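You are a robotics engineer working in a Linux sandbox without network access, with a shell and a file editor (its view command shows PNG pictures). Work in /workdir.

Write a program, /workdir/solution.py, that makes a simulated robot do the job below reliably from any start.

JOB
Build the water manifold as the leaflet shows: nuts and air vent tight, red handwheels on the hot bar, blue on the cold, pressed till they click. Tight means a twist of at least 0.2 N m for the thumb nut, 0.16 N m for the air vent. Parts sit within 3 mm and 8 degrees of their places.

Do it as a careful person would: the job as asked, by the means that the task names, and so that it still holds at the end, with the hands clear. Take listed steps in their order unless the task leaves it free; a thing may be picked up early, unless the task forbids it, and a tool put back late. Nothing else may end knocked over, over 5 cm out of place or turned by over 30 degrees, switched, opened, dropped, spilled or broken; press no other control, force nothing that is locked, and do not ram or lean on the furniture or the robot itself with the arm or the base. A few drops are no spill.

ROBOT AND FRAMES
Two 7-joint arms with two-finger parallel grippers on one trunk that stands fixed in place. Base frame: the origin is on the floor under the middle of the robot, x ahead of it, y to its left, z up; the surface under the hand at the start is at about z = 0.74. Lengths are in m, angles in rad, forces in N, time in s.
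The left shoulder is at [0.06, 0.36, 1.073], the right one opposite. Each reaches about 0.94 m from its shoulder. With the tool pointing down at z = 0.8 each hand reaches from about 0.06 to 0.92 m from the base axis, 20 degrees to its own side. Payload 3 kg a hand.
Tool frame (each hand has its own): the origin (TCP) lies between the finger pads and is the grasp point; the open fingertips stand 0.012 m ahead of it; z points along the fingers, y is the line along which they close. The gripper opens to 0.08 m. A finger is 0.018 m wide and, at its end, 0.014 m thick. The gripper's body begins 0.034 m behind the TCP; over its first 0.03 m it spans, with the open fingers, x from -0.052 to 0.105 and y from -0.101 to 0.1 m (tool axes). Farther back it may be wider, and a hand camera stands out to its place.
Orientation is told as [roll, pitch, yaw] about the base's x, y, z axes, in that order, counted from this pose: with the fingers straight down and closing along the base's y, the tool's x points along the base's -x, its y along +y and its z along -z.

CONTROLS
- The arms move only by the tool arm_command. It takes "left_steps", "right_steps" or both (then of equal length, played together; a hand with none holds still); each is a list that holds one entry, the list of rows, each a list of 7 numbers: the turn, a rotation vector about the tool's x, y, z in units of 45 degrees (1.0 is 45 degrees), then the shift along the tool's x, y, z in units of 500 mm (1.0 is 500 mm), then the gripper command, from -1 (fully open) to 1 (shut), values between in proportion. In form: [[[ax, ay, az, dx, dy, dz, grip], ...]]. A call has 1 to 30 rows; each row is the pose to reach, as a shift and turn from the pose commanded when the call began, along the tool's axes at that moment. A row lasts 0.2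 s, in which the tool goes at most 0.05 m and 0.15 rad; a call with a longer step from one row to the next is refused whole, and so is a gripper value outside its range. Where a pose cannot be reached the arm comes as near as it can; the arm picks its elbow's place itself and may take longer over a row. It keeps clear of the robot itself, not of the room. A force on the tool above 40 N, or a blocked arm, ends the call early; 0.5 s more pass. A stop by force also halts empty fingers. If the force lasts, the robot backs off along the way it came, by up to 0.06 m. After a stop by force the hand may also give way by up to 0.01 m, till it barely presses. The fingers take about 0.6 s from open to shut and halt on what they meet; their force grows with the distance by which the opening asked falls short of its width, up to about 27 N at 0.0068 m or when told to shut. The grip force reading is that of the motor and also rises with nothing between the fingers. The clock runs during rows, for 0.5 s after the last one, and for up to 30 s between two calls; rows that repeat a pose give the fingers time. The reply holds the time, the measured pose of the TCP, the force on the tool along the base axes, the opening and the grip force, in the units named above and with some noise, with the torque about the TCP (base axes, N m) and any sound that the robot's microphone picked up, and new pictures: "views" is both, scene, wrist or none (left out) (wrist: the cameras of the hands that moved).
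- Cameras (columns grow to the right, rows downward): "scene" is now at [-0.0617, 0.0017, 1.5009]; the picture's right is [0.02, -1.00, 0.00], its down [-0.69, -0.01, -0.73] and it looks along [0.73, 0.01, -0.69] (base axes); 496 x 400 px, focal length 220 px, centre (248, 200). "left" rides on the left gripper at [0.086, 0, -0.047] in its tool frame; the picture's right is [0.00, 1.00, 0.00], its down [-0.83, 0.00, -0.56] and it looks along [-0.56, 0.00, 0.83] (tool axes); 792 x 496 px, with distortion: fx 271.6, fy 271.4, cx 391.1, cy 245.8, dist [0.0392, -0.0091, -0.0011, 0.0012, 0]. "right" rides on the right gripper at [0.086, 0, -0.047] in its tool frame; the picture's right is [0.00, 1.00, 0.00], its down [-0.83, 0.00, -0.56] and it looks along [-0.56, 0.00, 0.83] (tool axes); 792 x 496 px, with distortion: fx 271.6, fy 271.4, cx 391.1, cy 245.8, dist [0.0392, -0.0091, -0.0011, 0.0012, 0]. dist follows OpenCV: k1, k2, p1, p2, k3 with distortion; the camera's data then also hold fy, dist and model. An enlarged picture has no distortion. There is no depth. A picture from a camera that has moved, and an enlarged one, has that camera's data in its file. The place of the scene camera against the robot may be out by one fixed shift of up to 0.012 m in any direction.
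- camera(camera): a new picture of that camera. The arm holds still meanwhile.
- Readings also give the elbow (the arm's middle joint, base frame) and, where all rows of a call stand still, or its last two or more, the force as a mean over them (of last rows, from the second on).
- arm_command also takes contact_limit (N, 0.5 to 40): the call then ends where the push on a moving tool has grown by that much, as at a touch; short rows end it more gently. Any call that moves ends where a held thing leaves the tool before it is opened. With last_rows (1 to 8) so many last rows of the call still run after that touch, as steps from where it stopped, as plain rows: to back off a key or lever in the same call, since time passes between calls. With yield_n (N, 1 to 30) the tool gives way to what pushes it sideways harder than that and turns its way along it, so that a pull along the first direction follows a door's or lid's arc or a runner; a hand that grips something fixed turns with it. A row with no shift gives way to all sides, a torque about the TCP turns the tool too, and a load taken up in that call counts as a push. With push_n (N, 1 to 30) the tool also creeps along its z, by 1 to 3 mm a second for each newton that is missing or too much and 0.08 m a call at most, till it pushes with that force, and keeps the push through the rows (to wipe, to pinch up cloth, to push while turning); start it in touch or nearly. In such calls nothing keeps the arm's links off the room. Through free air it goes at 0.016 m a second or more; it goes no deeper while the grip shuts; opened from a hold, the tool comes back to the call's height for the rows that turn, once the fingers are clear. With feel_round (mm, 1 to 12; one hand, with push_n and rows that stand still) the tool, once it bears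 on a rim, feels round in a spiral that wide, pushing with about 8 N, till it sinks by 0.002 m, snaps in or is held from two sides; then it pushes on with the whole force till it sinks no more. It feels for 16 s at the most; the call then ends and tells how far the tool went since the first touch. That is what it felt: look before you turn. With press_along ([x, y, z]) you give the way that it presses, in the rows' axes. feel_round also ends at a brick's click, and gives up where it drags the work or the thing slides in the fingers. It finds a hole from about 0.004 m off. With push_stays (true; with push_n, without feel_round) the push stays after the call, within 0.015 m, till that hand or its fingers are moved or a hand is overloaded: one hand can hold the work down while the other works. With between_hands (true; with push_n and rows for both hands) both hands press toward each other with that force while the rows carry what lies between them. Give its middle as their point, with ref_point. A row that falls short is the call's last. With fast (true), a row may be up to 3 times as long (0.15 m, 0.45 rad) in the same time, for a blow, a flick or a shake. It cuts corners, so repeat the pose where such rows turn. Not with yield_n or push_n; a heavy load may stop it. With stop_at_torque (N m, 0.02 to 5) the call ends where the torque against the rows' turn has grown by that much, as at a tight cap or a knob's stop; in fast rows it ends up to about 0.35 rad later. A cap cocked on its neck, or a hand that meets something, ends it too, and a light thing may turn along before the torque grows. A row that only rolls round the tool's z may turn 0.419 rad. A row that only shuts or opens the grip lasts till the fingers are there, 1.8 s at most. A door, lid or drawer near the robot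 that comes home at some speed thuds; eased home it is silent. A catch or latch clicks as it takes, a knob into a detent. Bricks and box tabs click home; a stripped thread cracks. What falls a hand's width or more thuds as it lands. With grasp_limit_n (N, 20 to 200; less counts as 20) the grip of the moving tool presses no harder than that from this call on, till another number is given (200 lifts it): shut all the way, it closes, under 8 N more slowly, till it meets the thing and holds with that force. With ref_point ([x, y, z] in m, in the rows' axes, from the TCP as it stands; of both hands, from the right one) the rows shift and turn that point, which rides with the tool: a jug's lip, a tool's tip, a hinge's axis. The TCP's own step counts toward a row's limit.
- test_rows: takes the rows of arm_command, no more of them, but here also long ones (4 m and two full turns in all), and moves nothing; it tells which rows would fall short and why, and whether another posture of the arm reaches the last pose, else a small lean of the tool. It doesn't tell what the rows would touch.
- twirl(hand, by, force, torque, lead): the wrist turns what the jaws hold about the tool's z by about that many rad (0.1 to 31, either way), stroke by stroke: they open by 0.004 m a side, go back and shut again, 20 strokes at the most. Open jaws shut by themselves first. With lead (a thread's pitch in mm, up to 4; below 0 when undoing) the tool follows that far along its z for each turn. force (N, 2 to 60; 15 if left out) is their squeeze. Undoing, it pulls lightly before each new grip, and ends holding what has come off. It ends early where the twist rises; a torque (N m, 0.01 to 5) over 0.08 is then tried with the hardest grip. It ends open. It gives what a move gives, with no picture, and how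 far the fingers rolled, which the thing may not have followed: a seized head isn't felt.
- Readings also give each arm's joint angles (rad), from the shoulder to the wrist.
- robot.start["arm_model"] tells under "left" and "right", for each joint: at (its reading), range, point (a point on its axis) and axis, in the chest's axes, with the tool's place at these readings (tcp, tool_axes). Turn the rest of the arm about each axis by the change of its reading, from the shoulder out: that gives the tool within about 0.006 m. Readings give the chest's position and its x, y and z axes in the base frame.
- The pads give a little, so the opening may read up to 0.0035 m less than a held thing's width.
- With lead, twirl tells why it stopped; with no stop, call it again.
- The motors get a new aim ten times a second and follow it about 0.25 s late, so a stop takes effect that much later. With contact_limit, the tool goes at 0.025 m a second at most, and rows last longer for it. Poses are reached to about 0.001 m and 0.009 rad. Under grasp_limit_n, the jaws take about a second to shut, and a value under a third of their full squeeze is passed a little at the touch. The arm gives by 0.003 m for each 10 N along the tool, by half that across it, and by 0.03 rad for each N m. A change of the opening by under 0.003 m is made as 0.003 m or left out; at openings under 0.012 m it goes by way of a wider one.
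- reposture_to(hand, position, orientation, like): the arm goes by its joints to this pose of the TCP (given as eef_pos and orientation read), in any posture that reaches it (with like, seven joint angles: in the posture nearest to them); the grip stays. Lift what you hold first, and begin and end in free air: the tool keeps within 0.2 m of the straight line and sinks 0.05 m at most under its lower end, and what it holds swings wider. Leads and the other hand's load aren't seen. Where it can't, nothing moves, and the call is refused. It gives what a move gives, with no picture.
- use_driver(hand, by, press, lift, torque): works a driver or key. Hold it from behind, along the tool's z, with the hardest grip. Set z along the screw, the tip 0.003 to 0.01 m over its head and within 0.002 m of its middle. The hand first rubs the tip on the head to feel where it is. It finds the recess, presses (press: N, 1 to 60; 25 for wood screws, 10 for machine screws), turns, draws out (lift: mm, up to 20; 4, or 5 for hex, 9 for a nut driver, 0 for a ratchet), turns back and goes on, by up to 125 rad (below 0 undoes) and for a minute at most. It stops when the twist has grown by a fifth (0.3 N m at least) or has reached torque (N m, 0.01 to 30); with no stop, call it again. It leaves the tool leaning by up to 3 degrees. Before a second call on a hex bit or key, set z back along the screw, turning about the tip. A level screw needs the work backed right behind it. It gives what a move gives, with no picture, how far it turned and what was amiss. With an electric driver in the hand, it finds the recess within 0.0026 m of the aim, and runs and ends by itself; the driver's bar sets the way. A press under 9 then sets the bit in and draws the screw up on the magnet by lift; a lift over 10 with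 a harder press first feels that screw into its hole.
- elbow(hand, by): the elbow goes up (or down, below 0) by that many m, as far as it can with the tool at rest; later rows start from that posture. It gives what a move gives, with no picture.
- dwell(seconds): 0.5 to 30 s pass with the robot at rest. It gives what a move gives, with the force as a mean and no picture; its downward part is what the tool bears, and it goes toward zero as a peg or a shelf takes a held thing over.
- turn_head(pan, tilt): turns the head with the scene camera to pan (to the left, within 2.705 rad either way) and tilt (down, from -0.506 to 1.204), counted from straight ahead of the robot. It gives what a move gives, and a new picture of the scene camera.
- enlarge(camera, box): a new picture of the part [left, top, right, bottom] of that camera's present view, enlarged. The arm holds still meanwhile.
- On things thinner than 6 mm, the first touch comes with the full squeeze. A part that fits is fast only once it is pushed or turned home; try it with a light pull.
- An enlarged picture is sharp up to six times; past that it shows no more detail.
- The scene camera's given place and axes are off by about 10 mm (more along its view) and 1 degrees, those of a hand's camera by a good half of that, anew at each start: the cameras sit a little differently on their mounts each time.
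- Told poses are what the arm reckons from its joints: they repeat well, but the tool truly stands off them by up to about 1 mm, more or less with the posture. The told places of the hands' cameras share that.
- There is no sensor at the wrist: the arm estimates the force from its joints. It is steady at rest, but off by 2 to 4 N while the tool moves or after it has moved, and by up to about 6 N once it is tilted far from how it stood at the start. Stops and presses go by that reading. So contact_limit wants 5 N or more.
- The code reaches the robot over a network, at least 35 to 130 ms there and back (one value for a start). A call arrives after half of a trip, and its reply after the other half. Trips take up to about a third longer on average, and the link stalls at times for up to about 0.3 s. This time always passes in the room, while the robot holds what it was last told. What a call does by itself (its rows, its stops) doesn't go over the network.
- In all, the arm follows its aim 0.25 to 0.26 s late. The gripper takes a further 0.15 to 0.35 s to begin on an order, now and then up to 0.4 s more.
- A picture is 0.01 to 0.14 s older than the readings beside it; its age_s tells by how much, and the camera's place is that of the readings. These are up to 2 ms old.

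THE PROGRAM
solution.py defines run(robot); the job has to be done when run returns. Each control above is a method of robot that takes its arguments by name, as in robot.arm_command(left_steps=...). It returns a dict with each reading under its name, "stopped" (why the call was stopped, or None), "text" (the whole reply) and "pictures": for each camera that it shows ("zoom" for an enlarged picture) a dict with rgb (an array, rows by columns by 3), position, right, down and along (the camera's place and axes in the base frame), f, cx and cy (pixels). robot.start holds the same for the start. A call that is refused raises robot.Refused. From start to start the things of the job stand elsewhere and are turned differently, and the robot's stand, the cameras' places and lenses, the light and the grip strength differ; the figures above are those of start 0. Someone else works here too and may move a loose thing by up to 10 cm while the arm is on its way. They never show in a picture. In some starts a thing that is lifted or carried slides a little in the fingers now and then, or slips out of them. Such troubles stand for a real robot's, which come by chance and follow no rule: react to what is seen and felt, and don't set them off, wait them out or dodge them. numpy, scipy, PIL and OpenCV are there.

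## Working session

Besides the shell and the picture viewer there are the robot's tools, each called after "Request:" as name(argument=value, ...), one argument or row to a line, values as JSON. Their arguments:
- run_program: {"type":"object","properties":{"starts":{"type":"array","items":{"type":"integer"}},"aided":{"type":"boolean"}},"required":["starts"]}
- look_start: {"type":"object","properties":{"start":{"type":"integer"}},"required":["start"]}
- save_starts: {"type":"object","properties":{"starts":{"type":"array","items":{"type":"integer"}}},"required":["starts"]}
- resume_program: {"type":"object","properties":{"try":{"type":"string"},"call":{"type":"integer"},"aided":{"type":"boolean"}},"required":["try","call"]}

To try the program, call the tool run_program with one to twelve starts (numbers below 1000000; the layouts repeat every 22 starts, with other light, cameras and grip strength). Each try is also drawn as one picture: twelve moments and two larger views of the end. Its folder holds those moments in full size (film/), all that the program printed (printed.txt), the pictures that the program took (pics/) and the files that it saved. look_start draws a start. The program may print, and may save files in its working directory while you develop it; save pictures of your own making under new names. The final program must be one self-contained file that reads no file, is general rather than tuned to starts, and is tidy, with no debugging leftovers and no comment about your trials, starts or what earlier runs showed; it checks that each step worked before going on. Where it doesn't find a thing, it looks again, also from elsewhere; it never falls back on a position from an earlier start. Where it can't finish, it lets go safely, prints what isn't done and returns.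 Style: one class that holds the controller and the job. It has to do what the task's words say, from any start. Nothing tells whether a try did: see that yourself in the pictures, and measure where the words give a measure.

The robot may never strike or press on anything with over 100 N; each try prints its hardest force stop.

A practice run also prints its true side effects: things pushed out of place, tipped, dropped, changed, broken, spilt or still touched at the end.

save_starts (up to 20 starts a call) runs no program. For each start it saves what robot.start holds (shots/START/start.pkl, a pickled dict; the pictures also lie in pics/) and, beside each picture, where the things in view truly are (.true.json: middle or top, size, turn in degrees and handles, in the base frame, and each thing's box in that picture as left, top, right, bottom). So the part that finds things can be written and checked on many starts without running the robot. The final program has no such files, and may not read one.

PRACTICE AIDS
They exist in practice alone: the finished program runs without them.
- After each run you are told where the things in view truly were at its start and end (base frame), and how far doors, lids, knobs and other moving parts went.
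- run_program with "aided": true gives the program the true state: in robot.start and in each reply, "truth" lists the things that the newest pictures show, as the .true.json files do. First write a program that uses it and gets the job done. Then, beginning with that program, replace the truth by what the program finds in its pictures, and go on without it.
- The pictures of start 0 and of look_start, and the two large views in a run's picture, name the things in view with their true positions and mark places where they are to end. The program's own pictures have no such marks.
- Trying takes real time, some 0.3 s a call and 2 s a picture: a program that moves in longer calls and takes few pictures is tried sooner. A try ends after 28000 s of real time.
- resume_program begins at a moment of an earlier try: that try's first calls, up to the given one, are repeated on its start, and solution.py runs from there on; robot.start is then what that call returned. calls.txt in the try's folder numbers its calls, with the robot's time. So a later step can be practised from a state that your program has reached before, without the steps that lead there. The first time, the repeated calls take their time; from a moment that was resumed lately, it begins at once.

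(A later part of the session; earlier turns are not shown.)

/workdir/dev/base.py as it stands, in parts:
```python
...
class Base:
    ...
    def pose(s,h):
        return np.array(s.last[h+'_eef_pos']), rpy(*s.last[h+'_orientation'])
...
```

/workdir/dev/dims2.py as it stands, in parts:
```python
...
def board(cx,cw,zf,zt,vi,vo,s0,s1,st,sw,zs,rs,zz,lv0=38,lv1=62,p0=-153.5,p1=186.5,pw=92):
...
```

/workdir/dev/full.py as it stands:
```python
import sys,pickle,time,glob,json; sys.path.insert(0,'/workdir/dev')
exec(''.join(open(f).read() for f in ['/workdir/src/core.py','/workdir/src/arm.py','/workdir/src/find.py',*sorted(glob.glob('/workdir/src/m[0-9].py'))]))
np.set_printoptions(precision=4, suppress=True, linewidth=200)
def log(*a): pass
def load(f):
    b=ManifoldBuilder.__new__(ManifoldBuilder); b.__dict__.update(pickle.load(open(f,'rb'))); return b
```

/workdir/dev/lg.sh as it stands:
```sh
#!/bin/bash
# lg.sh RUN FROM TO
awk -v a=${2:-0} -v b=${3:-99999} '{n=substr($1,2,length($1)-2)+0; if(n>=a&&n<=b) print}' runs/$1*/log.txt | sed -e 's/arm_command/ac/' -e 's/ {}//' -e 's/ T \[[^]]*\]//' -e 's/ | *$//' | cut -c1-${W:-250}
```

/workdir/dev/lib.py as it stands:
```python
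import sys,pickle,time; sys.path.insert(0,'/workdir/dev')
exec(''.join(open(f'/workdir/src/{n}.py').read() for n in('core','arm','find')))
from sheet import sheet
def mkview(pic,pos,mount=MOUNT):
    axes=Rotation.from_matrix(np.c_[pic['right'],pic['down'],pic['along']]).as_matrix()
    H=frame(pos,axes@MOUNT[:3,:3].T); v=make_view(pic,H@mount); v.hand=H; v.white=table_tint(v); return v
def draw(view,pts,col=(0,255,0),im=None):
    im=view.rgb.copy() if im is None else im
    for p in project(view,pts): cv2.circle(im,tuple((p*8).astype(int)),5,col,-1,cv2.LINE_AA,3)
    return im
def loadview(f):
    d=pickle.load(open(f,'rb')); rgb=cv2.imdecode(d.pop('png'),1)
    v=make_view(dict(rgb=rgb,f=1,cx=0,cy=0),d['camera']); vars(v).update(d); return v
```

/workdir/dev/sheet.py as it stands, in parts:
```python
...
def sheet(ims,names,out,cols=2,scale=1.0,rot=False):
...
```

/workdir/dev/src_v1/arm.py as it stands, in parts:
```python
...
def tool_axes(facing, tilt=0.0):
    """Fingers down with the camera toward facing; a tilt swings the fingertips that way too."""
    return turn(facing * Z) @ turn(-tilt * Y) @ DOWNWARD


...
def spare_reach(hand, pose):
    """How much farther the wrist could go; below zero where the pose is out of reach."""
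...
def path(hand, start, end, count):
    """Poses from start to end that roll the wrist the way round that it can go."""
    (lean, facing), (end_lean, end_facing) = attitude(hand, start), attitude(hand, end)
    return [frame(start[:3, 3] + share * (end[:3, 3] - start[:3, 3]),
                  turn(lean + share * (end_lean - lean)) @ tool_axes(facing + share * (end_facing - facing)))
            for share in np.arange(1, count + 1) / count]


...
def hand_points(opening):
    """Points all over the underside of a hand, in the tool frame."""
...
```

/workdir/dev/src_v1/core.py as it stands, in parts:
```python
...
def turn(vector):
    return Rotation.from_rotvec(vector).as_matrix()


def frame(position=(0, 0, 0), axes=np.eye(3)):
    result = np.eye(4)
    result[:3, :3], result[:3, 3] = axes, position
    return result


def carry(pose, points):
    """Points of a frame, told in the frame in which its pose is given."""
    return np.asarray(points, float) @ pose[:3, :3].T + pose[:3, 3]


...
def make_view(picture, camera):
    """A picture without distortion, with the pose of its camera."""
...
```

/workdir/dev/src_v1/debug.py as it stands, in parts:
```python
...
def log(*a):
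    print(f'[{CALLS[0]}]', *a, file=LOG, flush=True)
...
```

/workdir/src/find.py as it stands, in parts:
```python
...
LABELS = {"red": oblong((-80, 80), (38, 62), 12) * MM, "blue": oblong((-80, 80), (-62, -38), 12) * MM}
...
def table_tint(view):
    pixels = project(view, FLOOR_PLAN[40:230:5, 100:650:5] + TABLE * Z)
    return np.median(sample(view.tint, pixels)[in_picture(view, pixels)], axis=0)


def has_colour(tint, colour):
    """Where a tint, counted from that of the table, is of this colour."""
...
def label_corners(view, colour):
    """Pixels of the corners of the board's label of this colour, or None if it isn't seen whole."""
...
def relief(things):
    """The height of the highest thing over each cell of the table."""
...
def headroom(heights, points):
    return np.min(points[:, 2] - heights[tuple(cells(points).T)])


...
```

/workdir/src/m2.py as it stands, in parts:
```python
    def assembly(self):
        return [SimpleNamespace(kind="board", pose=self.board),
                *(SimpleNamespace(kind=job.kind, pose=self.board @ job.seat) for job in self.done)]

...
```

```bash
cd /workdir; python3 dev/js.py runs/021_start3/pics/0{03_left,29_right,31_right,33_right}.png; cat dev/js.py dev/sheet.py; W=220 dev/lg.sh 021_start5 52 80
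```

```text
import sys; sys.path.insert(0,'dev')
from sheet import *
F=sys.argv[1:]; n=len(F)
cols=2 if n<=4 else 3 if n<=9 else 4
sheet([Image.open(f).convert('RGB') for f in F],[f.split('/')[-1] for f in F],'v/a.png',cols=cols,scale={2:.8,3:.6,4:.48}[cols])
import sys,pickle
from PIL import Image, ImageDraw
def sheet(ims,names,out,cols=2,scale=1.0,rot=False):
    w=int(792*scale);h=int(498*scale)
    W=Image.new('RGB',(cols*w,((len(ims)+cols-1)//cols)*h))
    for i,(a,n) in enumerate(zip(ims,names)):
        im=Image.fromarray(a) if not isinstance(a,Image.Image) else a
        if rot: im=im.rotate(180)
        k=min(w/im.width,h/im.height)
        if abs(k-1)>0.01: im=im.resize((int(im.width*k),int(im.height*k)),Image.LANCZOS)
        ImageDraw.Draw(im).text((4,4),n,fill=(255,255,0))
        W.paste(im,(i%cols*w,i//cols*h))
    W.save(out)
if __name__=='__main__':
    L=pickle.load(open(sys.argv[1],'rb'))
    names=sys.argv[3:]
    E=[e for n in names for e in L if e['name']==n] if names else L
    sheet([e['pic']['rgb'] for e in E],[e['name'] for e in E],sys.argv[2],rot=True)
[52]   spotted [('cold bar', 0.715, -0.156), ('red wheel', 0.717, -0.311), ('red wheel', 0.918, -0.277), ('red wheel', 0.908, -0.343), ('blue wheel', 0.845, -0.313), ('blue wheel', 0.788, -0.24), ('blue wheel', 0.773, -0
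[52] ===== hot bar
[53] ac right pos [ 0.5601 -0.5003  1.0005] w 0.0799 g 0.0 F [-1.0, -0.2, 0.9]
[54] ac left pos [0.6899 0.3704 1.0327] w 0.0796 g 0.1 F [-2.0, 0.8, -0.7]
[55]   spotted [('hot bar', 0.754, 0.306), ('holder', 0.839, 0.445), ('clamp', 0.71, 0.422), ('clamp', 0.649, 0.443), ('insert', 0.837, 0.388), ('insert', 0.793, 0.411), ('insert', 0.861, 0.433), ('insert', 0.816, 0.456)
[55] route hot bar left (20.5, 22, 54) [0.7536 0.3063 0.7398] (array([ 0., -0.,  0.]), np.float64(3.181879792212859)) (array([ 0., -0.,  0.]), np.float64(1.58141822222267)) None
[56] ac left pos [0.7632 0.3073 0.9413] w 0.0796 g 0.1 F [-1.2, 1.6, 0.5]
[57] ac left pos [0.7721 0.2989 0.9293] w 0.0796 g 0.0 F [0.2, 0.7, 0.7]
[58]   settle hot bar [0.7542 0.3062 0.7398] d [ 0.65 -0.07 -0.03] yaw 0.0372 sup 0.82
[59] ac left pos [0.7753 0.3079 0.7973] w 0.0536 g 0.2 F [0.6, -0.8, 1.4]
[60]   settle hot bar [0.7544 0.3066 0.7401] d [0.21 0.44 0.33] yaw 0.0364 sup 0.71
[61] ac left {'contact_limit': 10} pos [0.7751 0.3065 0.7614] w 0.0536 g 0.0 F [0.0, -0.7, -0.5]
[62] ac left pos [0.7751 0.3068 0.7615] w 0.032 g 33.2 F [0.3, -0.7, -0.3]
[63] hold hot bar [ 0.27  0.22 -0.27] 0.006 0.77
[64] ac left pos [0.774  0.3065 0.7805] w 0.032 g 32.8 F [-0.9, -0.5, -6.8]
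[65] ac left pos [0.7748 0.3076 0.9007] w 0.032 g 33.3 F [-0.7, -0.6, -5.7]
[66] ac left pos [0.7545 0.0556 0.8283] w 0.032 g 33.0 F [-1.4, -0.9, -5.8]
[67]   settle board [0.7037 0.0756 0.7399] d [ 0.05 -0.21 -0.13] yaw -1.5588 sup 0.89
[68] ac left pos [0.7541 0.0554 0.8117] w 0.032 g 33.0 F [-0.7, -1.6, -5.5]
[69] hold hot bar [ 0.26  0.25 -0.22] 0.005 0.77
[70] ac left {'contact_limit': 10} pos [0.7541 0.0562 0.7914] w 0.032 g 32.7 F [-0.4, 1.0, -4.5] | stopped in row 14 (left hand): the force on the tool changed by as much as was asked; the commanded pose now lies on the 
[71] ac left pos [0.7541 0.0557 0.7917] w 0.032 g 32.9 F [-5.0, 4.3, 0.3]
[72] ac left pos [0.7545 0.0556 0.7917] w 0.032 g 32.6 F [-7.2, 6.7, 4.0]
[73] ac left pos [0.7545 0.0557 0.7916] w 0.032 g 32.6 F [-4.6, 5.0, 6.0]
[74] ac left pos [0.7545 0.0557 0.7916] w 0.032 g 32.9 F [-8.3, 8.9, 12.4]
[74] left hot bar 5.9
[74] TROUBLE the hot bar does not go in
[75] ac left pos [0.7524 0.0528 0.801 ] w 0.032 g 32.8 F [-1.9, -2.0, -6.0]
[76] ac left pos [0.7556 0.0557 0.9002] w 0.032 g 33.1 F [-0.5, 0.8, -5.4]
[77] ac left pos [0.6983 0.3005 0.7824] w 0.032 g 32.8 F [-0.8, -0.5, -5.4]
[78] hold hot bar [-0.39  0.09  1.58] -0.003 0.35
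```

View /workdir/v/a.png

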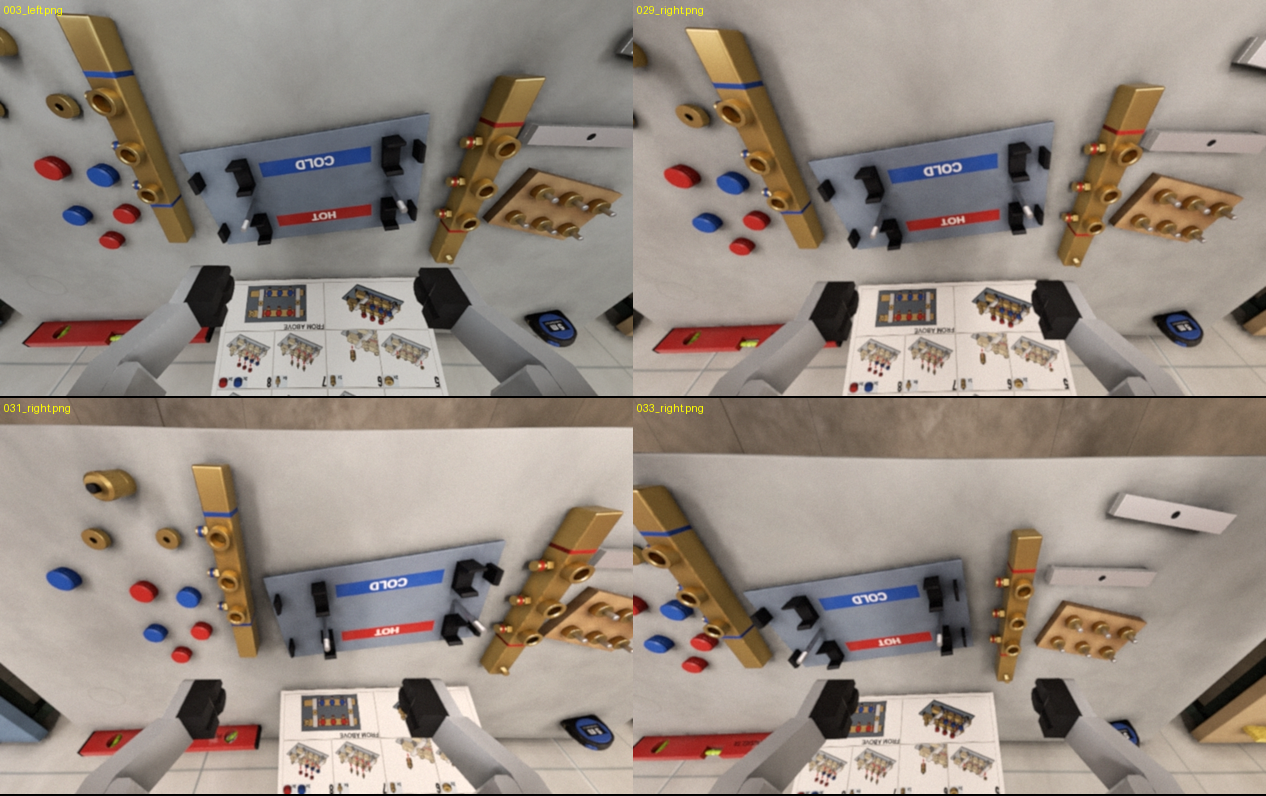

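```bash
cd /workdir; cat > dev/t_label.py <<'E'
exec(open('/workdir/dev/full.py').read())
from PIL import Image
def picview(f):
    j=json.load(open(f[:-4]+'.json')); j['rgb']=np.array(Image.open(f).convert('RGB'))
    axes=Rotation.from_matrix(np.c_[j['right'],j['down'],j['along']]).as_matrix()
    v=make_view(j,frame(j['position'],axes)); v.white=table_tint(v); return v
if __name__=='__main__':
  for f in sys.argv[1:]:
    v=picview(f); t=cv2.GaussianBlur(v.tint,(0,0),1)-v.white
    print(f,[label_corners(v,c) is not None for c in LABELS], v.white)
    m=np.dstack([has_colour(t,'red'),0*t[...,0],has_colour(t,'blue')]).astype(np.uint8)*255
    cv2.imwrite('v/m_'+f.split('/')[-1],m[...,::-1])
E
python3 dev/t_label.py runs/021_start3/pics/0{03_left,29_right,31_right,33_right}.png; python3 dev/js.py v/m_0*.png; rm v/m_0*
```

```text
runs/021_start3/pics/003_left.png [True, True] [4.9081 0.0097 0.0255]
runs/021_start3/pics/029_right.png [False, True] [5.019  0.0546 0.0498]
runs/021_start3/pics/031_right.png [False, False] [5.1406 0.0536 0.0481]
runs/021_start3/pics/033_right.png [False, True] [5.0297 0.0556 0.0513]
```

View /workdir/v/a.png

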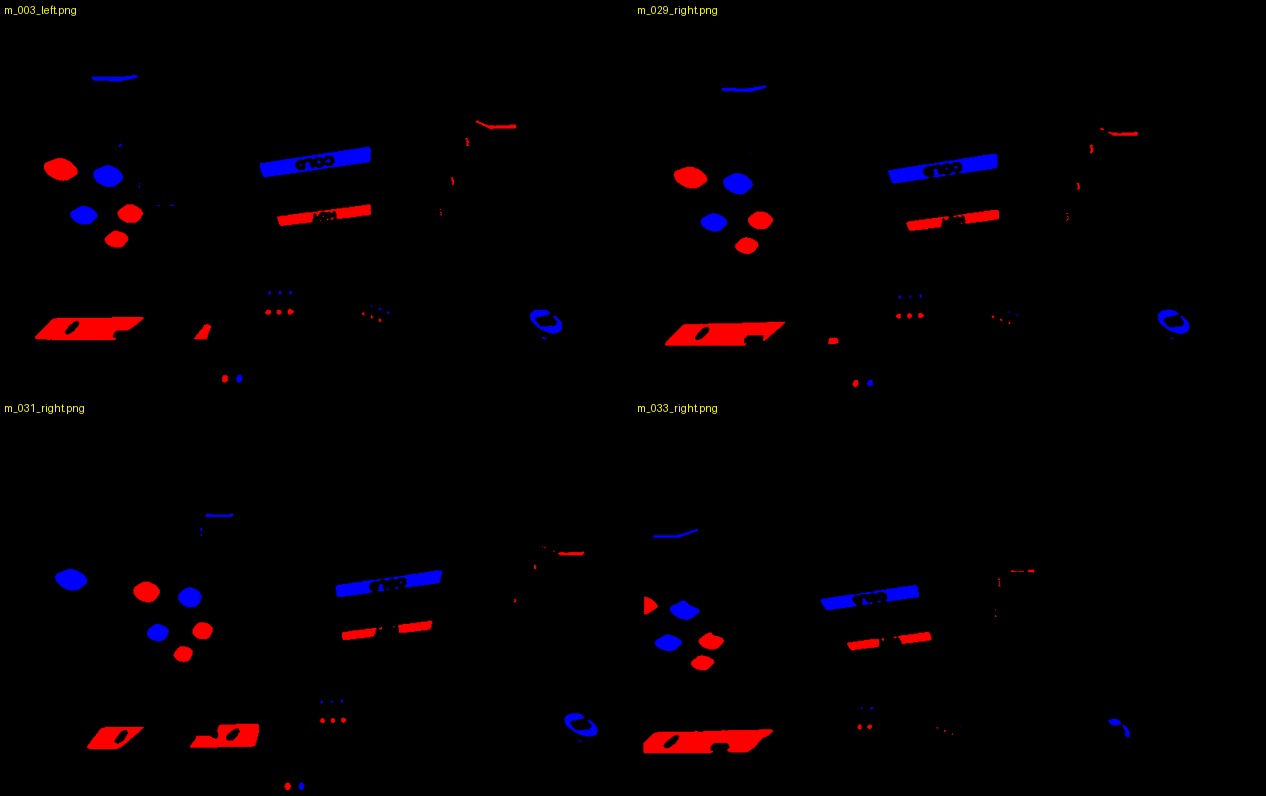

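```bash
cd /workdir; W=200 dev/lg.sh 021_start8 60 125 | grep -v spotted | head -60; for s in 0 1 4 6 7 9 10 11 12; do echo $s $(grep "] left .* bar" runs/021_start$s/log.txt | tr '\n' ' '); done; ls runs/021_start5/fit_00[67]*
```

```text
[60]   settle hot bar [0.7614 0.3118 0.7398] d [-0.4   0.36  0.06] yaw -0.0151 sup 0.8
[61] ac left {'contact_limit': 10} pos [0.7829 0.311  0.7613] w 0.0538 g 0.0 F [0.9, 1.7, 0.7]
[62] ac left pos [0.7828 0.3111 0.7613] w 0.0319 g 23.3 F [-0.3, 1.9, 1.0]
[63] hold hot bar [ 0.43 -0.04 -0.3 ] 0.004 0.85
[64] ac left pos [0.7823 0.3116 0.7811] w 0.0319 g 22.9 F [0.6, 0.5, -4.9]
[65] ac left pos [0.7831 0.3107 0.9004] w 0.0319 g 22.5 F [0.9, 1.6, -4.7]
[66] ac left pos [0.7544 0.06   0.8283] w 0.0319 g 23.0 F [1.4, 0.4, -4.7]
[67]   settle board [0.7052 0.0812 0.7395] d [ 0.78  1.39 -0.47] yaw -1.5676 sup 0.9
[68] ac left pos [0.7548 0.0607 0.8106] w 0.0319 g 23.1 F [0.2, 2.0, -6.2]
[69] hold hot bar [ 0.44 -0.04 -0.27] 0.004 0.81
[70] ac left pos [0.7551 0.0598 0.8088] w 0.0319 g 22.9 F [0.8, 2.2, -4.4]
[71] ac left pos [0.755  0.0606 0.8091] w 0.0319 g 22.9 F [-0.3, 1.4, -4.5]
[72] ac left {'contact_limit': 10} pos [0.7553 0.0595 0.7896] w 0.0319 g 23.5 F [-0.4, -0.1, -5.6] | stopped in row 14 (left hand): the force on the tool changed by as much as was asked; the commanded
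[73] ac left pos [0.7555 0.0595 0.7897] w 0.0319 g 23.0 F [-0.9, -3.8, -2.1]
[74] ac left pos [0.7556 0.0595 0.7896] w 0.0319 g 23.2 F [-3.0, -2.2, 1.7]
[75] ac left pos [0.7557 0.0595 0.7896] w 0.0319 g 23.7 F [-3.8, -5.6, 5.1]
[76] ac left pos [0.7557 0.0595 0.7896] w 0.0319 g 23.4 F [-5.6, -4.3, 8.7]
[77] ac left pos [0.7557 0.0596 0.7895] w 0.0319 g 23.0 F [-1.9, -7.8, 11.3]
[78] ac left pos [0.7557 0.0596 0.7895] w 0.0319 g 23.0 F [-4.2, -6.5, 15.3]
[78] left hot bar 4.0
[78] TROUBLE the hot bar does not go in
[79] ac left pos [0.7548 0.0664 0.7941] w 0.0319 g 23.0 F [3.8, 2.1, -6.0]
[80] ac left pos [0.7551 0.0594 0.9005] w 0.0319 g 23.2 F [-0.5, 3.4, -5.8]
[81] ac left pos [0.6993 0.3005 0.7802] w 0.0319 g 23.1 F [0.2, 1.3, -6.6]
[82] hold hot bar [ 0.32 -0.06 -0.56] 0.031 0.5
[83] ac left {'contact_limit': 6} pos [0.6994 0.2997 0.7623] w 0.0319 g 22.8 F [1.0, 1.8, -4.7] | stopped in row 12 (left hand): the force on the tool changed by as much as was asked; the commanded po
[84] ac left pos [0.6994 0.2997 0.7623] w 0.054 g 0.1 F [1.2, 2.5, 1.0]
[85] ac left pos [0.6991 0.2999 0.7819] w 0.054 g 0.1 F [1.7, 1.8, -0.7]
[86] ac left pos [0.6993 0.2988 0.9007] w 0.054 g 0.0 F [1.2, 3.3, 1.8]
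[87] ac right pos [ 0.5603 -0.4998  1.0001] w 0.08 g 0.0 F [-2.0, -0.2, -1.2]
[88] ac right pos [ 0.5603 -0.4997  1.0199] w 0.08 g 0.0 F [-2.1, -0.8, -1.6]
[89] ac right pos [ 0.5604 -0.4997  1.0199] w 0.08 g 0.0 F [-2.2, -0.8, -1.4]
[90] ac left pos [0.5607 0.4997 1.0009] w 0.054 g 0.0 F [-0.3, 1.4, 0.8]
[91] ac right pos [0.6587 0.0793 1.0333] w 0.08 g 0.0 F [-2.4, 1.7, -0.5]
[92]   settle board [0.7042 0.0793 0.7399] d [-0.2  -0.55 -0.13] yaw -1.5653 sup 0.82
[92]   settle board [0.7042 0.0793 0.7399] d [ 0.21 -0.74 -0.13] yaw -1.5652 sup 0.83
[92]   settle board [0.7046 0.0196 0.7399] d [ 0.61  1.64 -0.06] yaw -1.5599 sup 0.3
[92]   settle board [0.7035 0.144  0.7399] d [ 1.48 -0.04 -0.15] yaw -1.5585 sup 0.29
[92] board [0.7042 0.0793 0.7399] -1.5652468904528871 [0.82, 0.83, 0.3, 0.29]
[93] ac right pos [ 0.5593 -0.4998  1.001 ] w 0.08 g 0.0 F [-1.4, 0.4, 0.3]
[94] ac left pos [0.6893 0.371  1.0343] w 0.08 g 0.0 F [1.8, 2.4, 0.8]
[95] route hot bar left (20.5, 22, 54) [0.7207 0.2998 0.7398] (array([ 0., -0.,  0.]), np.float64(-0.0014221719518823228)) (array([ 0., -0.,  0.]), np.float64(1.576345763136906)) None
[96] ac left pos [0.7012 0.3077 0.9286] w 0.08 g 0.0 F [-0.4, 2.9, 0.3]
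[97]   settle hot bar [0.7204 0.2996 0.7397] d [-0.29 -0.19 -0.08] yaw -3.1398 sup 0.76
[98] ac left pos [0.7003 0.2987 0.7973] w 0.054 g 0.0 F [2.7, 1.4, -0.2]
[99]   settle hot bar [0.72   0.2998 0.7396] d [-0.34  0.12 -0.24] yaw -3.1405 sup 0.81
[100] ac left {'contact_limit': 10} pos [0.7002 0.2993 0.7621] w 0.054 g 0.2 F [-0.9, 1.3, 1.5]
[101] ac left pos [0.7002 0.2994 0.762 ] w 0.0319 g 22.8 F [-0.6, 1.7, 2.2]
[102] hold hot bar [ 0.05  0.09 -0.35] 0.005 0.85
[103] ac left pos [0.6998 0.2994 0.7815] w 0.0319 g 22.6 F [1.4, 2.3, -6.4]
[104] ac left pos [0.7006 0.2994 0.9001] w 0.0319 g 23.4 F [0.0, 1.5, -6.4]
[105] ac left pos [0.7534 0.0585 0.8277] w 0.0319 g 23.1 F [1.4, 1.2, -6.5]
[106]   settle board [0.705  0.08   0.7399] d [ 0.76  0.75 -0.08] yaw -1.5657 sup 0.93
[107] ac left pos [0.7549 0.0611 0.8122] w 0.0319 g 22.7 F [1.8, 2.2, -4.1]
[108] hold hot bar [ 0.09 -0.14 -0.33] 0.007 0.81
[109] ac left pos [0.7555 0.0599 0.8091] w 0.0319 g 23.1 F [2.5, 2.7, -5.9]
[110] ac left pos [0.7555 0.0599 0.809 ] w 0.0319 g 22.8 F [2.7, 1.3, -4.8]
[111] ac left pos [0.7551 0.0604 0.809 ] w 0.0319 g 22.7 F [1.8, 1.7, -5.8]
[112] ac left {'contact_limit': 10} pos [0.7552 0.0596 0.7859] w 0.0319 g 22.9 F [-0.4, 2.0, -3.3] | stopped in row 14 (left hand): the force on the tool changed by as much as was asked; the commanded
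[112] left hot bar -0.3
0 [70] left hot bar -0.3 [91] left cold bar -0.3
1 [70] left hot bar -0.3 [94] left cold bar -0.2
4 [72] left hot bar -0.1 [94] left cold bar -0.1
6 [70] left hot bar -0.1 [94] left cold bar 0.2
7 [75] left hot bar -0.2 [96] left cold bar -0.3
9 [71] left hot bar -0.2 [110] left cold bar -0.1
10 [70] left hot bar -0.0 [113] left cold bar -0.3
11 [71] left hot bar -0.2 [95] left cold bar -0.1
12 [71] left hot bar 0.0 [95] left cold bar -0.2
runs/021_start5/fit_0060_6.jpg
runs/021_start5/fit_0063_7.jpg
runs/021_start5/fit_0067_8.jpg
runs/021_start5/fit_0069_9.jpg
runs/021_start5/fit_0078_10.jpg
```

```bash
cd /workdir; t(){ echo "--- $1"; W=210 dev/lg.sh 021_start$1/ $2 $3 | grep -v "spotted\|settle"; }; sed -i 's#runs/$1\*/log.txt#runs/${1%/}/log.txt#' dev/lg.sh; t 0 638 643; t 0 658 663; t 6 222 226;  t 6 664 668; t 8 328 333; t 9 82 90; t 10 82 86; t 12 546 551; grep -h "force on the tool changed" runs/021_start5/log.txt | head -1 | cut -c130-; grep -h "stopped" runs/021_start{9,12}/log.txt | grep -v "changed by as much" | cut -c1-400
```

```text
--- 0
[639] ac right {'contact_limit': 10} pos [ 0.82   -0.3305  0.7542] w 0.0467 g 0.1 F [-1.6, -1.6, -0.6]
[640] ac right pos [ 0.82   -0.3306  0.7542] w 0.0322 g 26.8 F [-1.5, -1.5, -0.7]
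[641] hold blue wheel [ 1.07  0.19 -0.62] 0.012 1.0
[642] ac right pos [ 0.8198 -0.3305  0.7744] w 0.0322 g 27.2 F [-0.3, -1.2, -1.7]
[643] ac right pos [ 0.8212 -0.3297  0.9013] w 0.0 g 19.9 F [-0.7, -1.4, -1.0] | heard: thud stopped in row 6 (right hand): the held thing left the tool; the commanded pose is now the measured one
[643] TROUBLE the right hand was stopped on its way (stopped in row 6 (right hand): the held thing left the tool; the commanded pose is now the measured one)
--- 0
[658] ac right {'contact_limit': 10} pos [ 0.8184 -0.3344  0.7548] w 0.0469 g 0.1 F [0.1, -2.8, -1.9]
[659] ac right pos [ 0.8184 -0.3345  0.7549] w 0.0324 g 26.8 F [0.3, -2.6, -2.0]
[660] hold blue wheel [ 0.88  0.12 -1.11] 0.038 0.91
[661] ac right pos [ 0.8183 -0.3344  0.7744] w 0.0324 g 26.5 F [-1.1, 0.0, -1.4]
[662] ac right pos [ 0.8187 -0.3352  0.9011] w 0.0324 g 26.8 F [0.2, -0.2, -3.1]
[663] ac right pos [ 0.6949 -0.1725  0.9219] w 0.0 g 14.3 F [-1.0, -0.3, -2.8] | heard: thud stopped in row 6 (right hand): the held thing left the tool; the commanded pose is now the measured one
[663] TROUBLE the right hand was stopped on its way (stopped in row 6 (right hand): the held thing left the tool; the commanded pose is now the measured one)
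--- 6
[222] ac right pos [ 0.6371 -0.2724  0.7723] w 0.0272 g 28.2 F [1.1, -0.9, -0.7]
[223] hold vent [ 0.49 -0.11 -0.25] 0.012 0.91
[224] ac right pos [ 0.6372 -0.2726  0.7918] w 0.0272 g 28.2 F [3.0, -2.8, -3.1]
[225] ac right pos [ 0.6373 -0.2727  0.9001] w 0.0272 g 27.8 F [0.0, -0.9, -2.5]
[226] ac right pos [ 0.6592 -0.1675  0.9069] w 0.0 g 21.5 F [1.8, -0.5, -0.4] | heard: thud stopped in row 3 (right hand): the held thing left the tool; the commanded pose is now the measured one
[226] TROUBLE the right hand was stopped on its way (stopped in row 3 (right hand): the held thing left the tool; the commanded pose is now the measured one)
--- 6
[664] hold blue wheel [ 1.34 -0.08 -0.68] 0.002 0.99
[665] ac right pos [ 0.9156 -0.294   0.775 ] w 0.032 g 27.9 F [-1.0, -3.1, -0.7]
[666] ac right pos [ 0.9155 -0.2933  0.9006] w 0.032 g 27.9 F [0.2, -2.6, -0.8]
[667] ac right pos [ 0.8303 -0.2124  0.8995] w 0.032 g 28.4 F [0.2, -0.9, -3.0]
[668] ac right pos [ 0.8072 -0.1893  0.8995] w 0.0 g 14.8 F [1.0, -0.9, -2.1] | heard: thud stopped in row 7 (right hand): the held thing left the tool; the commanded pose is now the measured one
[668] TROUBLE the right hand was stopped on its way (stopped in row 7 (right hand): the held thing left the tool; the commanded pose is now the measured one)
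--- 8
[328] ac left {'contact_limit': 10} pos [0.8127 0.4381 0.7703] w 0.035 g 0.0 F [1.8, 0.5, 0.3]
[329] ac left pos [0.8126 0.4382 0.7703] w 0.0219 g 22.5 F [1.8, 0.7, 0.4]
[330] hold insert [-2.18 -0.23  1.78] 0.009 0.72
[331] ac left pos [0.8126 0.4382 0.7898] w 0.0219 g 23.7 F [0.7, 2.1, -1.2]
[332] ac left pos [0.8134 0.4381 0.9006] w 0.0219 g 23.1 F [1.4, 2.6, -1.3]
[333] ac left pos [0.7259 0.2157 0.9084] w 0.0 g 18.1 F [-0.8, 2.6, -0.3] | heard: thud stopped in row 7 (left hand): the held thing left the tool; the commanded pose is now the measured one
[333] TROUBLE the left hand was stopped on its way (stopped in row 7 (left hand): the held thing left the tool; the commanded pose is now the measured one)
--- 9
[83] ac right {'contact_limit': 10} pos [ 0.7528 -0.1743  0.7764] w 0.0459 g 0.0 F [0.0, 0.5, -1.0]
[84] ac right pos [ 0.7528 -0.1744  0.7764] w 0.032 g 27.3 F [0.0, 0.3, -1.8]
[85] hold cold bar [ 0.24 -0.16 -0.39] 0.001 0.76
[86] ac right pos [ 0.7529 -0.174   0.7967] w 0.0221 g 0.3 F [1.1, 0.8, 0.0] | stopped in row 3 (right hand): the held thing left the tool; the commanded pose is now the measured one
[86] TROUBLE the right hand was stopped while lifting (stopped in row 3 (right hand): the held thing left the tool; the commanded pose is now the measured one)
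[87] ac left pos [0.5608 0.5001 0.9992] w 0.062 g 0.8 F [-0.9, 0.5, -0.3] | stopped in row 1 (right hand): the held thing left the tool; the commanded pose is now the measured one
[88] ac left pos [0.5608 0.5001 1.0194] w 0.062 g 0.1 F [-1.6, 0.0, -1.7]
[89] ac left pos [0.5608 0.5    1.0192] w 0.062 g 0.0 F [-1.5, 0.2, -1.5]
[90] ac right pos [ 0.7533 -0.1741  0.7969] w 0.03 g 0.1 F [0.5, 0.5, 0.2]
--- 10
[82] ac right {'contact_limit': 10} pos [ 0.7873 -0.1755  0.7762] w 0.046 g 0.0 F [0.5, 1.2, 1.2]
[83] ac right pos [ 0.7873 -0.1755  0.7763] w 0.032 g 23.8 F [0.9, 1.8, 1.2]
[84] hold cold bar [ 0.52 -0.04 -0.53] -0.001 0.78
[85] ac right pos [ 0.7879 -0.1746  0.7965] w 0.032 g 23.7 F [0.4, 2.0, -5.4]
[86] ac right pos [ 0.7866 -0.1752  0.9   ] w 0.0 g 18.3 F [1.0, 2.0, 0.6] | stopped in row 4 (right hand): the held thing left the tool; the commanded pose is now the measured one
[86] TROUBLE the right hand was stopped on its way (stopped in row 4 (right hand): the held thing left the tool; the commanded pose is now the measured one)
--- 12
[546] route right red handwheel right (0, 15, 47) [ 0.9215 -0.255   0.7399] (array([ 0.0605, -0.4963,  0.    ]), np.float64(0.12130426282888207)) (array([ 0.2299, -0.444 ,  0.    ]), np.float64(0.47768364184536
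[547] ac right pos [ 0.876  -0.2604  0.8994] w 0.0798 g 0.0 F [1.0, 0.3, -0.3]
[549] ac right pos [ 0.9184 -0.2549  0.79  ] w 0.0467 g 0.1 F [2.8, 1.4, -0.3]
[551] ac right {'contact_limit': 10} pos [ 0.9181 -0.2554  0.7549] w 0.0467 g 0.6 F [1.0, 1.1, -0.2] | stops so far: 1, the hardest at 40 N stopped in row 9 (right hand): the force on the tool passed its limit 
[551] TROUBLE the fingers met something on the way down to the red wheel
topped in row 14 (left hand): the force on the tool changed by as much as was asked; the commanded pose now lies on the row's line, as far along as the tool got
[86] arm_command right {} pos [ 0.7529 -0.174   0.7967] w 0.0221 g 0.3 F [1.1, 0.8, 0.0] T [0.1, 0.02, 0.07] | stopped in row 3 (right hand): the held thing left the tool; the commanded pose is now the measured one
[86] TROUBLE the right hand was stopped while lifting (stopped in row 3 (right hand): the held thing left the tool; the commanded pose is now the measured one)
[87] arm_command left {} pos [0.5608 0.5001 0.9992] w 0.062 g 0.8 F [-0.9, 0.5, -0.3] T [0.03, -0.08, 0.02] | stopped in row 1 (right hand): the held thing left the tool; the commanded pose is now the measured one
[171] arm_command right {'contact_limit': 6} pos [ 0.6411 -0.1602  0.7543] w 0.0257 g 27.1 F [0.1, 0.4, -1.3] T [0.02, 0.18, -0.01] | stops so far: 1, the hardest at 40 N stopped in row 12 (right hand): the force on the tool passed its limit at 40 N (the readings are from after the stop); the commanded pose is now the measured one
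[197] twirl left {'hand': 'left', 'by': 31, 'force': 28, 'torque': 0.3, 'lead': 1.25} pos [0.7037 0.1731 0.8216] w 0.0396 g 0.0 F [-1.1, -1.1, -2.7] T [0.18, -0.17, 0.05] | stops so far: 1, the hardest at 40 N fingers rolled: 5.428 strokes: 4 stopped: the twist at the wrist rose to the torque asked for
[227] twirl right {'hand': 'right', 'by': 31, 'force': 28, 'torque': 0.3, 'lead': 1.25} pos [ 0.702  -0.0371  0.8204] w 0.0406 g 0.1 F [-0.7, -0.7, -1.0] T [0.27, 0.03, 0.25] | stops so far: 1, the hardest at 40 N fingers rolled: 2.915 strokes: 5 stopped: the twist at the wrist rose to the torque asked for
[254] twirl right {'hand': 'right', 'by': 31, 'force': 28, 'torque': 0.26, 'lead': 1.25} pos [ 0.7513 -0.0829  0.8288] w 0.0432 g 0.0 F [-0.4, 1.7, -2.6] T [-0.18, 0.06, 0.18] | stops so far: 1, the hardest at 40 N fingers rolled: 18.413 strokes: 8 stopped: the twist at the wrist rose to the torque asked for
[255] twirl right {'hand': 'right', 'by': 1.5, 'force': 28, 'torque': 0.26, 'lead': 1.25} pos [ 0.7509 -0.0835  0.8291] w 0.0422 g 0.0 F [-0.9, 0.4, -0.4] T [-0.09, 0.03, 0.2] | stops so far: 1, the hardest at 40 N fingers rolled: 0.017 strokes: 2 stopped: the twist at the wrist rose to the torque asked for
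[187] twirl left {'hand': 'left', 'by': 31, 'force': 28, 'torque': 0.3, 'lead': 1.25} pos [0.7025 0.1639 0.8214] w 0.0396 g 0.0 F [0.8, -0.9, 1.2] T [0.09, 0.02, -0.03] | fingers rolled: 5.445 strokes: 4 stopped: the twist at the wrist rose to the torque asked for
[217] twirl right {'hand': 'right', 'by': 31, 'force': 28, 'torque': 0.3, 'lead': 1.25} pos [ 0.7035 -0.0464  0.8213] w 0.0396 g 0.0 F [1.2, -1.2, 0.0] T [0.04, 0.04, 0.14] | fingers rolled: 1.518 strokes: 3 stopped: the twist at the wrist rose to the torque asked for
[218] twirl right {'hand': 'right', 'by': 1.5, 'force': 28, 'torque': 0.3, 'lead': 1.25} pos [ 0.7036 -0.0464  0.8214] w 0.0396 g 0.0 F [0.7, 2.9, -0.7] T [-0.3, 0.01, 0.17] | fingers rolled: 0.035 strokes: 2 stopped: the twist at the wrist rose to the torque asked for
[241] twirl right {'hand': 'right', 'by': 31, 'force': 28, 'torque': 0.26, 'lead': 1.25} pos [ 0.7537 -0.0914  0.8283] w 0.0421 g 0.1 F [0.2, 0.1, -1.7] T [0.02, -0.02, 0.23] | fingers rolled: 18.413 strokes: 8 stopped: the twist at the wrist rose to the torque asked for
[242] twirl right {'hand': 'right', 'by': 1.5, 'force': 28, 'torque': 0.26, 'lead': 1.25} pos [ 0.7537 -0.0912  0.8283] w 0.0421 g 0.0 F [1.1, 0.8, 0.6] T [-0.11, 0.09, 0.18] | fingers rolled: 0.017 strokes: 2 stopped: the twist at the wrist rose to the torque asked for
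[551] arm_command right {'contact_limit': 10} pos [ 0.9181 -0.2554  0.7549] w 0.0467 g 0.6 F [1.0, 1.1, -0.2] T [-0.4, -0.08, 0.33] | stops so far: 1, the hardest at 40 N stopped in row 9 (right hand): the force on the tool passed its limit at 40 N (the readings are from after the stop); the commanded pose is now the measured one
```

```bash
cd /workdir; W=330 dev/lg.sh 021_start6 227 262 | grep  "spotted\|route\|TROUBLE\|settle vent\|hold"; grep -c "36.5" runs/021_*/log.txt | tr '\n' ' '; python3 - <<'E'
import re,glob,numpy as np
for f in sorted(glob.glob('/workdir/runs/021_*/log.txt')):
    prev=None
    for l in open(f):
        if '] route' in l: prev=None
        m=re.match(r'\[(\d+)\] hold (.*?) \[(.*?)\] (\S+) (\S+)',l)
        if m:
            v=np.array(m[3].split(),float); a=float(m[4]); s=float(m[5])
            if np.abs(v).max()>2.6 or abs(a)>0.06 or s<0.6: print(f.split('/')[-2][4:],m[1],m[2],v,a,s,'first' if prev is None else prev)
            prev=v
E
```

```text
[236]   spotted [('red wheel', 0.772, -0.315), ('red wheel', 0.831, -0.258), ('red wheel', 0.827, -0.403), ('blue wheel', 0.765, -0.262), ('blue wheel', 0.748, -0.393), ('blue wheel', 0.919, -0.295), ('insert', 0.65, -0.211)]
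[236] TROUBLE no vent is to be seen
[246]   spotted [('red wheel', 0.772, -0.315), ('red wheel', 0.831, -0.258), ('red wheel', 0.827, -0.403), ('blue wheel', 0.765, -0.262), ('blue wheel', 0.748, -0.393), ('blue wheel', 0.919, -0.295), ('vent', 0.652, -0.213)]
[246] route air vent right (0, 32, 44) [ 0.6518 -0.2127  0.74  ] (array([ 0., -0.,  0.]), np.float64(-0.05602915171571965)) (array([ 0., -0.,  0.]), np.float64(0.08248815267346021)) None
[248]   settle vent [ 0.653  -0.2133  0.7404] d [ 1.2  -0.58  0.4 ] yaw 0.0 sup 0.93
[250]   settle vent [ 0.6532 -0.2132  0.7398] d [ 0.22  0.05 -0.15] yaw 0.0 sup 0.95
[253] hold vent [ 0.48 -0.24 -0.19] 0.011 0.93
[259] hold vent [ 0.45 -0.29 -0.24] 0.01 0.97
runs/021_start0/log.txt:3 runs/021_start1/log.txt:4 runs/021_start10/log.txt:3 runs/021_start11/log.txt:1 runs/021_start12/log.txt:1 runs/021_start3/log.txt:0 runs/021_start4/log.txt:0 runs/021_start5/log.txt:0 runs/021_start6/log.txt:1 runs/021_start7/log.txt:2 runs/021_start8/log.txt:1 runs/021_start9/log.txt:3 start10 194 nut [ 0.11 -0.2   3.68] -0.004 0.95 [-0.23 -0.19  0.33]
start5 78 hot bar [-0.39  0.09  1.58] -0.003 0.35 [ 0.26  0.25 -0.22]
start8 82 hot bar [ 0.32 -0.06 -0.56] 0.031 0.5 [ 0.44 -0.04 -0.27]
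start9 63 hot bar [ 0.62  0.08 -0.39] 0.006 0.51 first
start9 69 hot bar [-0.01  0.06 -0.11] -0.001 0.54 [ 0.62  0.08 -0.39]
start9 130 clamp [-0.24  0.07  2.62] -0.026 0.81 [-0.26  0.06  0.52]
```

```bash
cd /workdir; python3 - <<'E'
exec(open('/workdir/dev/lib.py').read())
fs=['runs/021_start6/view_0236.pkl','runs/021_start8/view_0505.pkl','runs/021_start0/view_0673.pkl',sorted(__import__('glob').glob('runs/021_start9/view_01*'))[0]]
import os
fs=[f for f in fs if os.path.exists(f)]
sheet([loadview(f).rgb for f in fs],fs,'v/a.png',cols=2,scale=.9)
E
ls runs/021_start0/view_06* runs/021_start9/view_0[01]*
```

```text
runs/021_start0/view_0607.pkl
runs/021_start0/view_0634.pkl
runs/021_start0/view_0653.pkl
runs/021_start0/view_0673.pkl
runs/021_start9/view_0052.pkl
runs/021_start9/view_0055.pkl
runs/021_start9/view_0078.pkl
runs/021_start9/view_0096.pkl
runs/021_start9/view_0117.pkl
runs/021_start9/view_0137.pkl
runs/021_start9/view_0159.pkl
```

View /workdir/v/a.png

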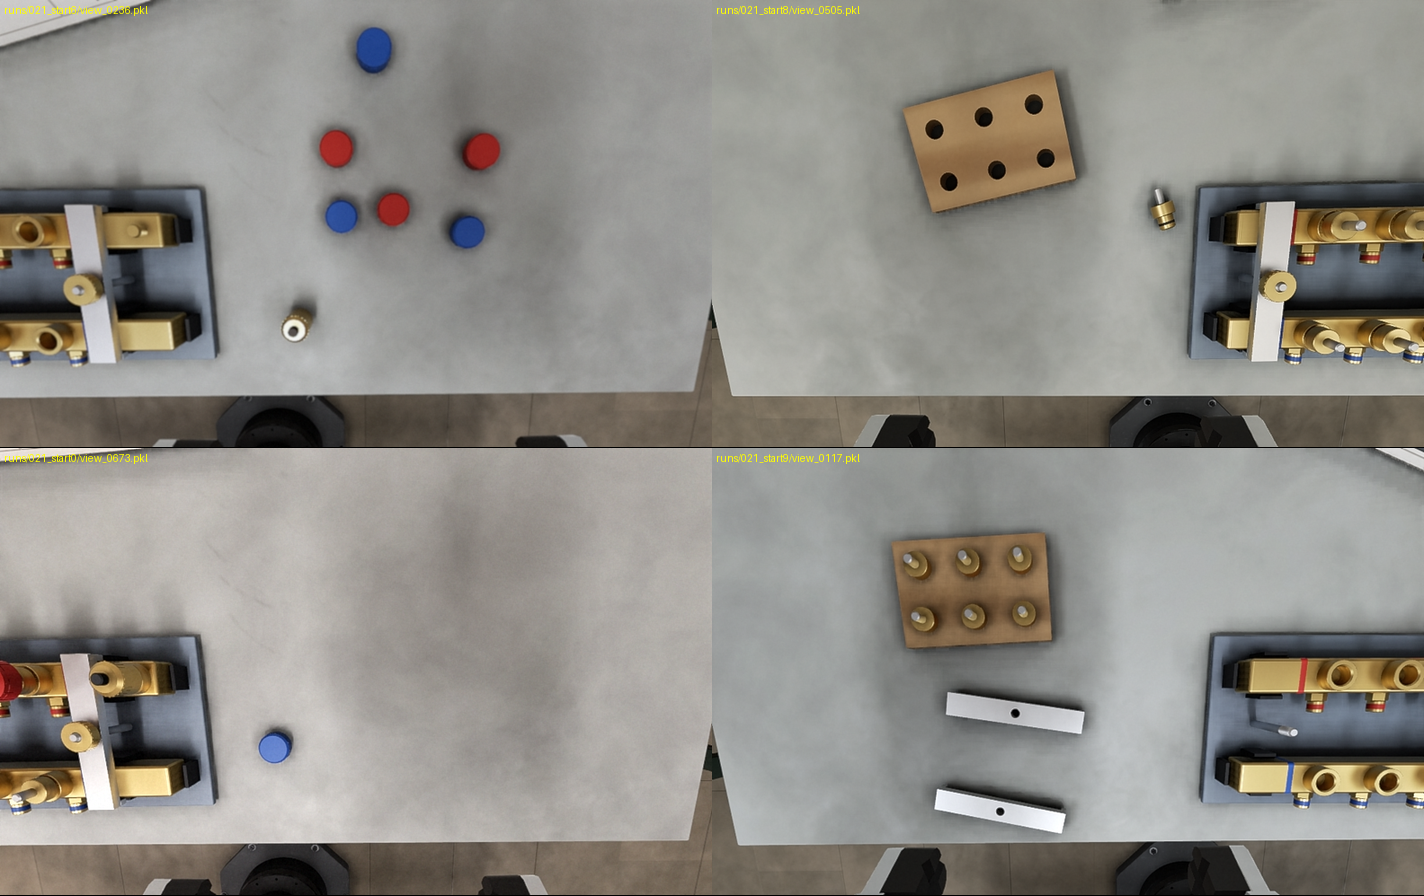

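```bash
cd /workdir
W=200 dev/lg.sh 021_start9 160 174 | grep -v spotted; grep -h "route.*wheel" runs/021_start12/log.txt | sed 's/np.float64//g;s/array//g' | cut -c1-230;  OMP_NUM_THREADS=1 python3 - <<'E'
exec(open('/workdir/dev/full.py').read())
b=load(sorted(glob.glob('runs/021_start4/state_*trouble.pkl'))[0])
t=[t for t in b.loose if t.kind=='red wheel'][0]; print(t.pose[:3,3])
h=relief(b.assembly()+[o for o in b.loose if o is not t])
for tilt in (.6,.7,.75,.8):
  for f in (-.2,.1,.4):
    tool=frame(t.pose[:3,3]+.015*Z-0.008*np.sin(tilt)*turn(f*Z)@X,tool_axes(f,tilt))
    print(tilt,f,round(spare_reach('right',tool),4),round(headroom(h,carry(tool,hand_points(.047))),4),end=' | ')
  print()
E
```

```text
[160] ac right pos [ 0.5753 -0.3159  0.8995] w 0.0799 g 0.0 F [0.4, -0.6, 0.1]
[161]   settle nut [ 0.651  -0.3362  0.7401] d [ 0.31 -0.19  0.2 ] yaw 0.0 sup 0.76
[162] ac right pos [ 0.6504 -0.3366  0.7892] w 0.0419 g 0.1 F [0.9, 2.1, -1.7]
[163]   settle nut [ 0.6511 -0.3363  0.7401] d [ 0.14 -0.09  0.19] yaw 0.0 sup 0.98
[164] ac right {'contact_limit': 10} pos [ 0.6517 -0.3362  0.7541] w 0.0419 g 0.2 F [0.2, 0.4, -1.1]
[165] ac right pos [ 0.6517 -0.3362  0.7542] w 0.0257 g 26.5 F [0.2, 0.5, -1.1]
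[166] hold nut [-0.66 -0.15  0.48] -0.018 0.89
[167] ac right pos [ 0.6508 -0.336   0.7742] w 0.0257 g 26.9 F [-0.5, 0.0, -0.5]
[168] ac right pos [ 0.6517 -0.3354  0.9005] w 0.0257 g 26.9 F [-0.7, 0.3, -1.7]
[169] ac right pos [ 0.6404 -0.1602  0.7737] w 0.0257 g 26.4 F [-1.9, -0.9, -0.1]
[170] hold nut [-0.66 -0.11  0.43] -0.015 0.99
[171] ac right {'contact_limit': 6} pos [ 0.6411 -0.1602  0.7543] w 0.0257 g 27.1 F [0.1, 0.4, -1.3] | stops so far: 1, the hardest at 40 N stopped in row 12 (right hand): the force on the tool passed
[172] ac right pos [ 0.6411 -0.1603  0.7543] w 0.0419 g 0.1 F [0.1, 0.8, -1.2] | stops so far: 1, the hardest at 40 N
[173] ac right pos [ 0.6406 -0.1602  0.7743] w 0.0419 g 0.0 F [-0.6, 0.6, -2.1] | stops so far: 1, the hardest at 40 N
[174] ac right pos [ 0.6412 -0.1599  0.8996] w 0.0419 g 0.0 F [0.0, 0.4, 0.3] | stops so far: 1, the hardest at 40 N
[174] route left nut left (0, 14.5, 42) [ 0.64 -0.16  0.74] (array([ 0., -0.,  0.]), np.float64(-1.030906707156717)) (array([ 0., -0.,  0.]), np.float64(0.018106080410962733)) None
[497] route left red handwheel right (0, 15, 47) [ 0.832  -0.2536  0.7399] (([-0.0487, -0.296 ,  0.    ]), (-0.16298788801984854)) (([ 0.0901, -0.2862,  0.    ]), (0.304960112763502)) None
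[520] route middle red handwheel right (0, 15, 47) [ 0.8894 -0.3245  0.7399] (([-0.0763, -0.2901,  0.    ]), (-0.2571692644163419)) (([ 0.1552, -0.2567,  0.    ]), (0.5437234510813209)) None
[546] route right red handwheel right (0, 15, 47) [ 0.9215 -0.255   0.7399] (([ 0.0605, -0.4963,  0.    ]), (0.12130426282888207)) (([ 0.2299, -0.444 ,  0.    ]), (0.4776836418453647)) None
[561] route right red handwheel right (0, 15, 47) [ 0.9215 -0.255   0.7399] (([ 0.0605, -0.4963,  0.    ]), (0.12122463589344745)) (([ 0.2299, -0.444 ,  0.    ]), (0.4778193140459297)) None
[584] route left blue handwheel right (0, 15, 47) [ 0.758 -0.428  0.74 ] (([ 0., -0.,  0.]), (-0.39715304009140606)) (([ 0., -0.,  0.]), (0.3792143315410552)) None
[613] route middle blue handwheel right (0, 15, 47) [ 0.763  -0.2842  0.74  ] (([ 0., -0.,  0.]), (-0.19252873593069264)) (([ 0., -0.,  0.]), (0.6145703668966136)) None
[637] route right blue handwheel right (0, 15, 47) [ 0.9415 -0.313   0.74  ] (([ 0.0373, -0.699 ,  0.    ]), (0.05327635392980268)) (([ 0.692 ,  0.1053, -0.    ]), (-4.561390677491799)) [ 0.8  -0.18  0.74]
[653] route right blue handwheel right (0, 15, 47) [ 0.8  -0.18  0.74] (([ 0., -0.,  0.]), (-0.36139067749179876)) (([ 0., -0.,  0.]), (0.5435264979407892)) None
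[ 0.9387 -0.253   0.7399]
0.6 -0.2 -0.0101 0.001 | 0.6 0.1 -0.0067 0.001 | 0.6 0.4 -0.0092 0.001 | 
0.7 -0.2 -0.0039 0.0012 | 0.7 0.1 -0.001 0.0012 | 0.7 0.4 -0.0031 0.0012 | 
0.75 -0.2 -0.0017 0.0013 | 0.75 0.1 0.0007 0.0013 | 0.75 0.4 -0.001 0.0013 | 
0.8 -0.2 -0.0 0.0013 | 0.8 0.1 0.0017 0.0013 | 0.8 0.4 0.0005 0.0013 | 
```

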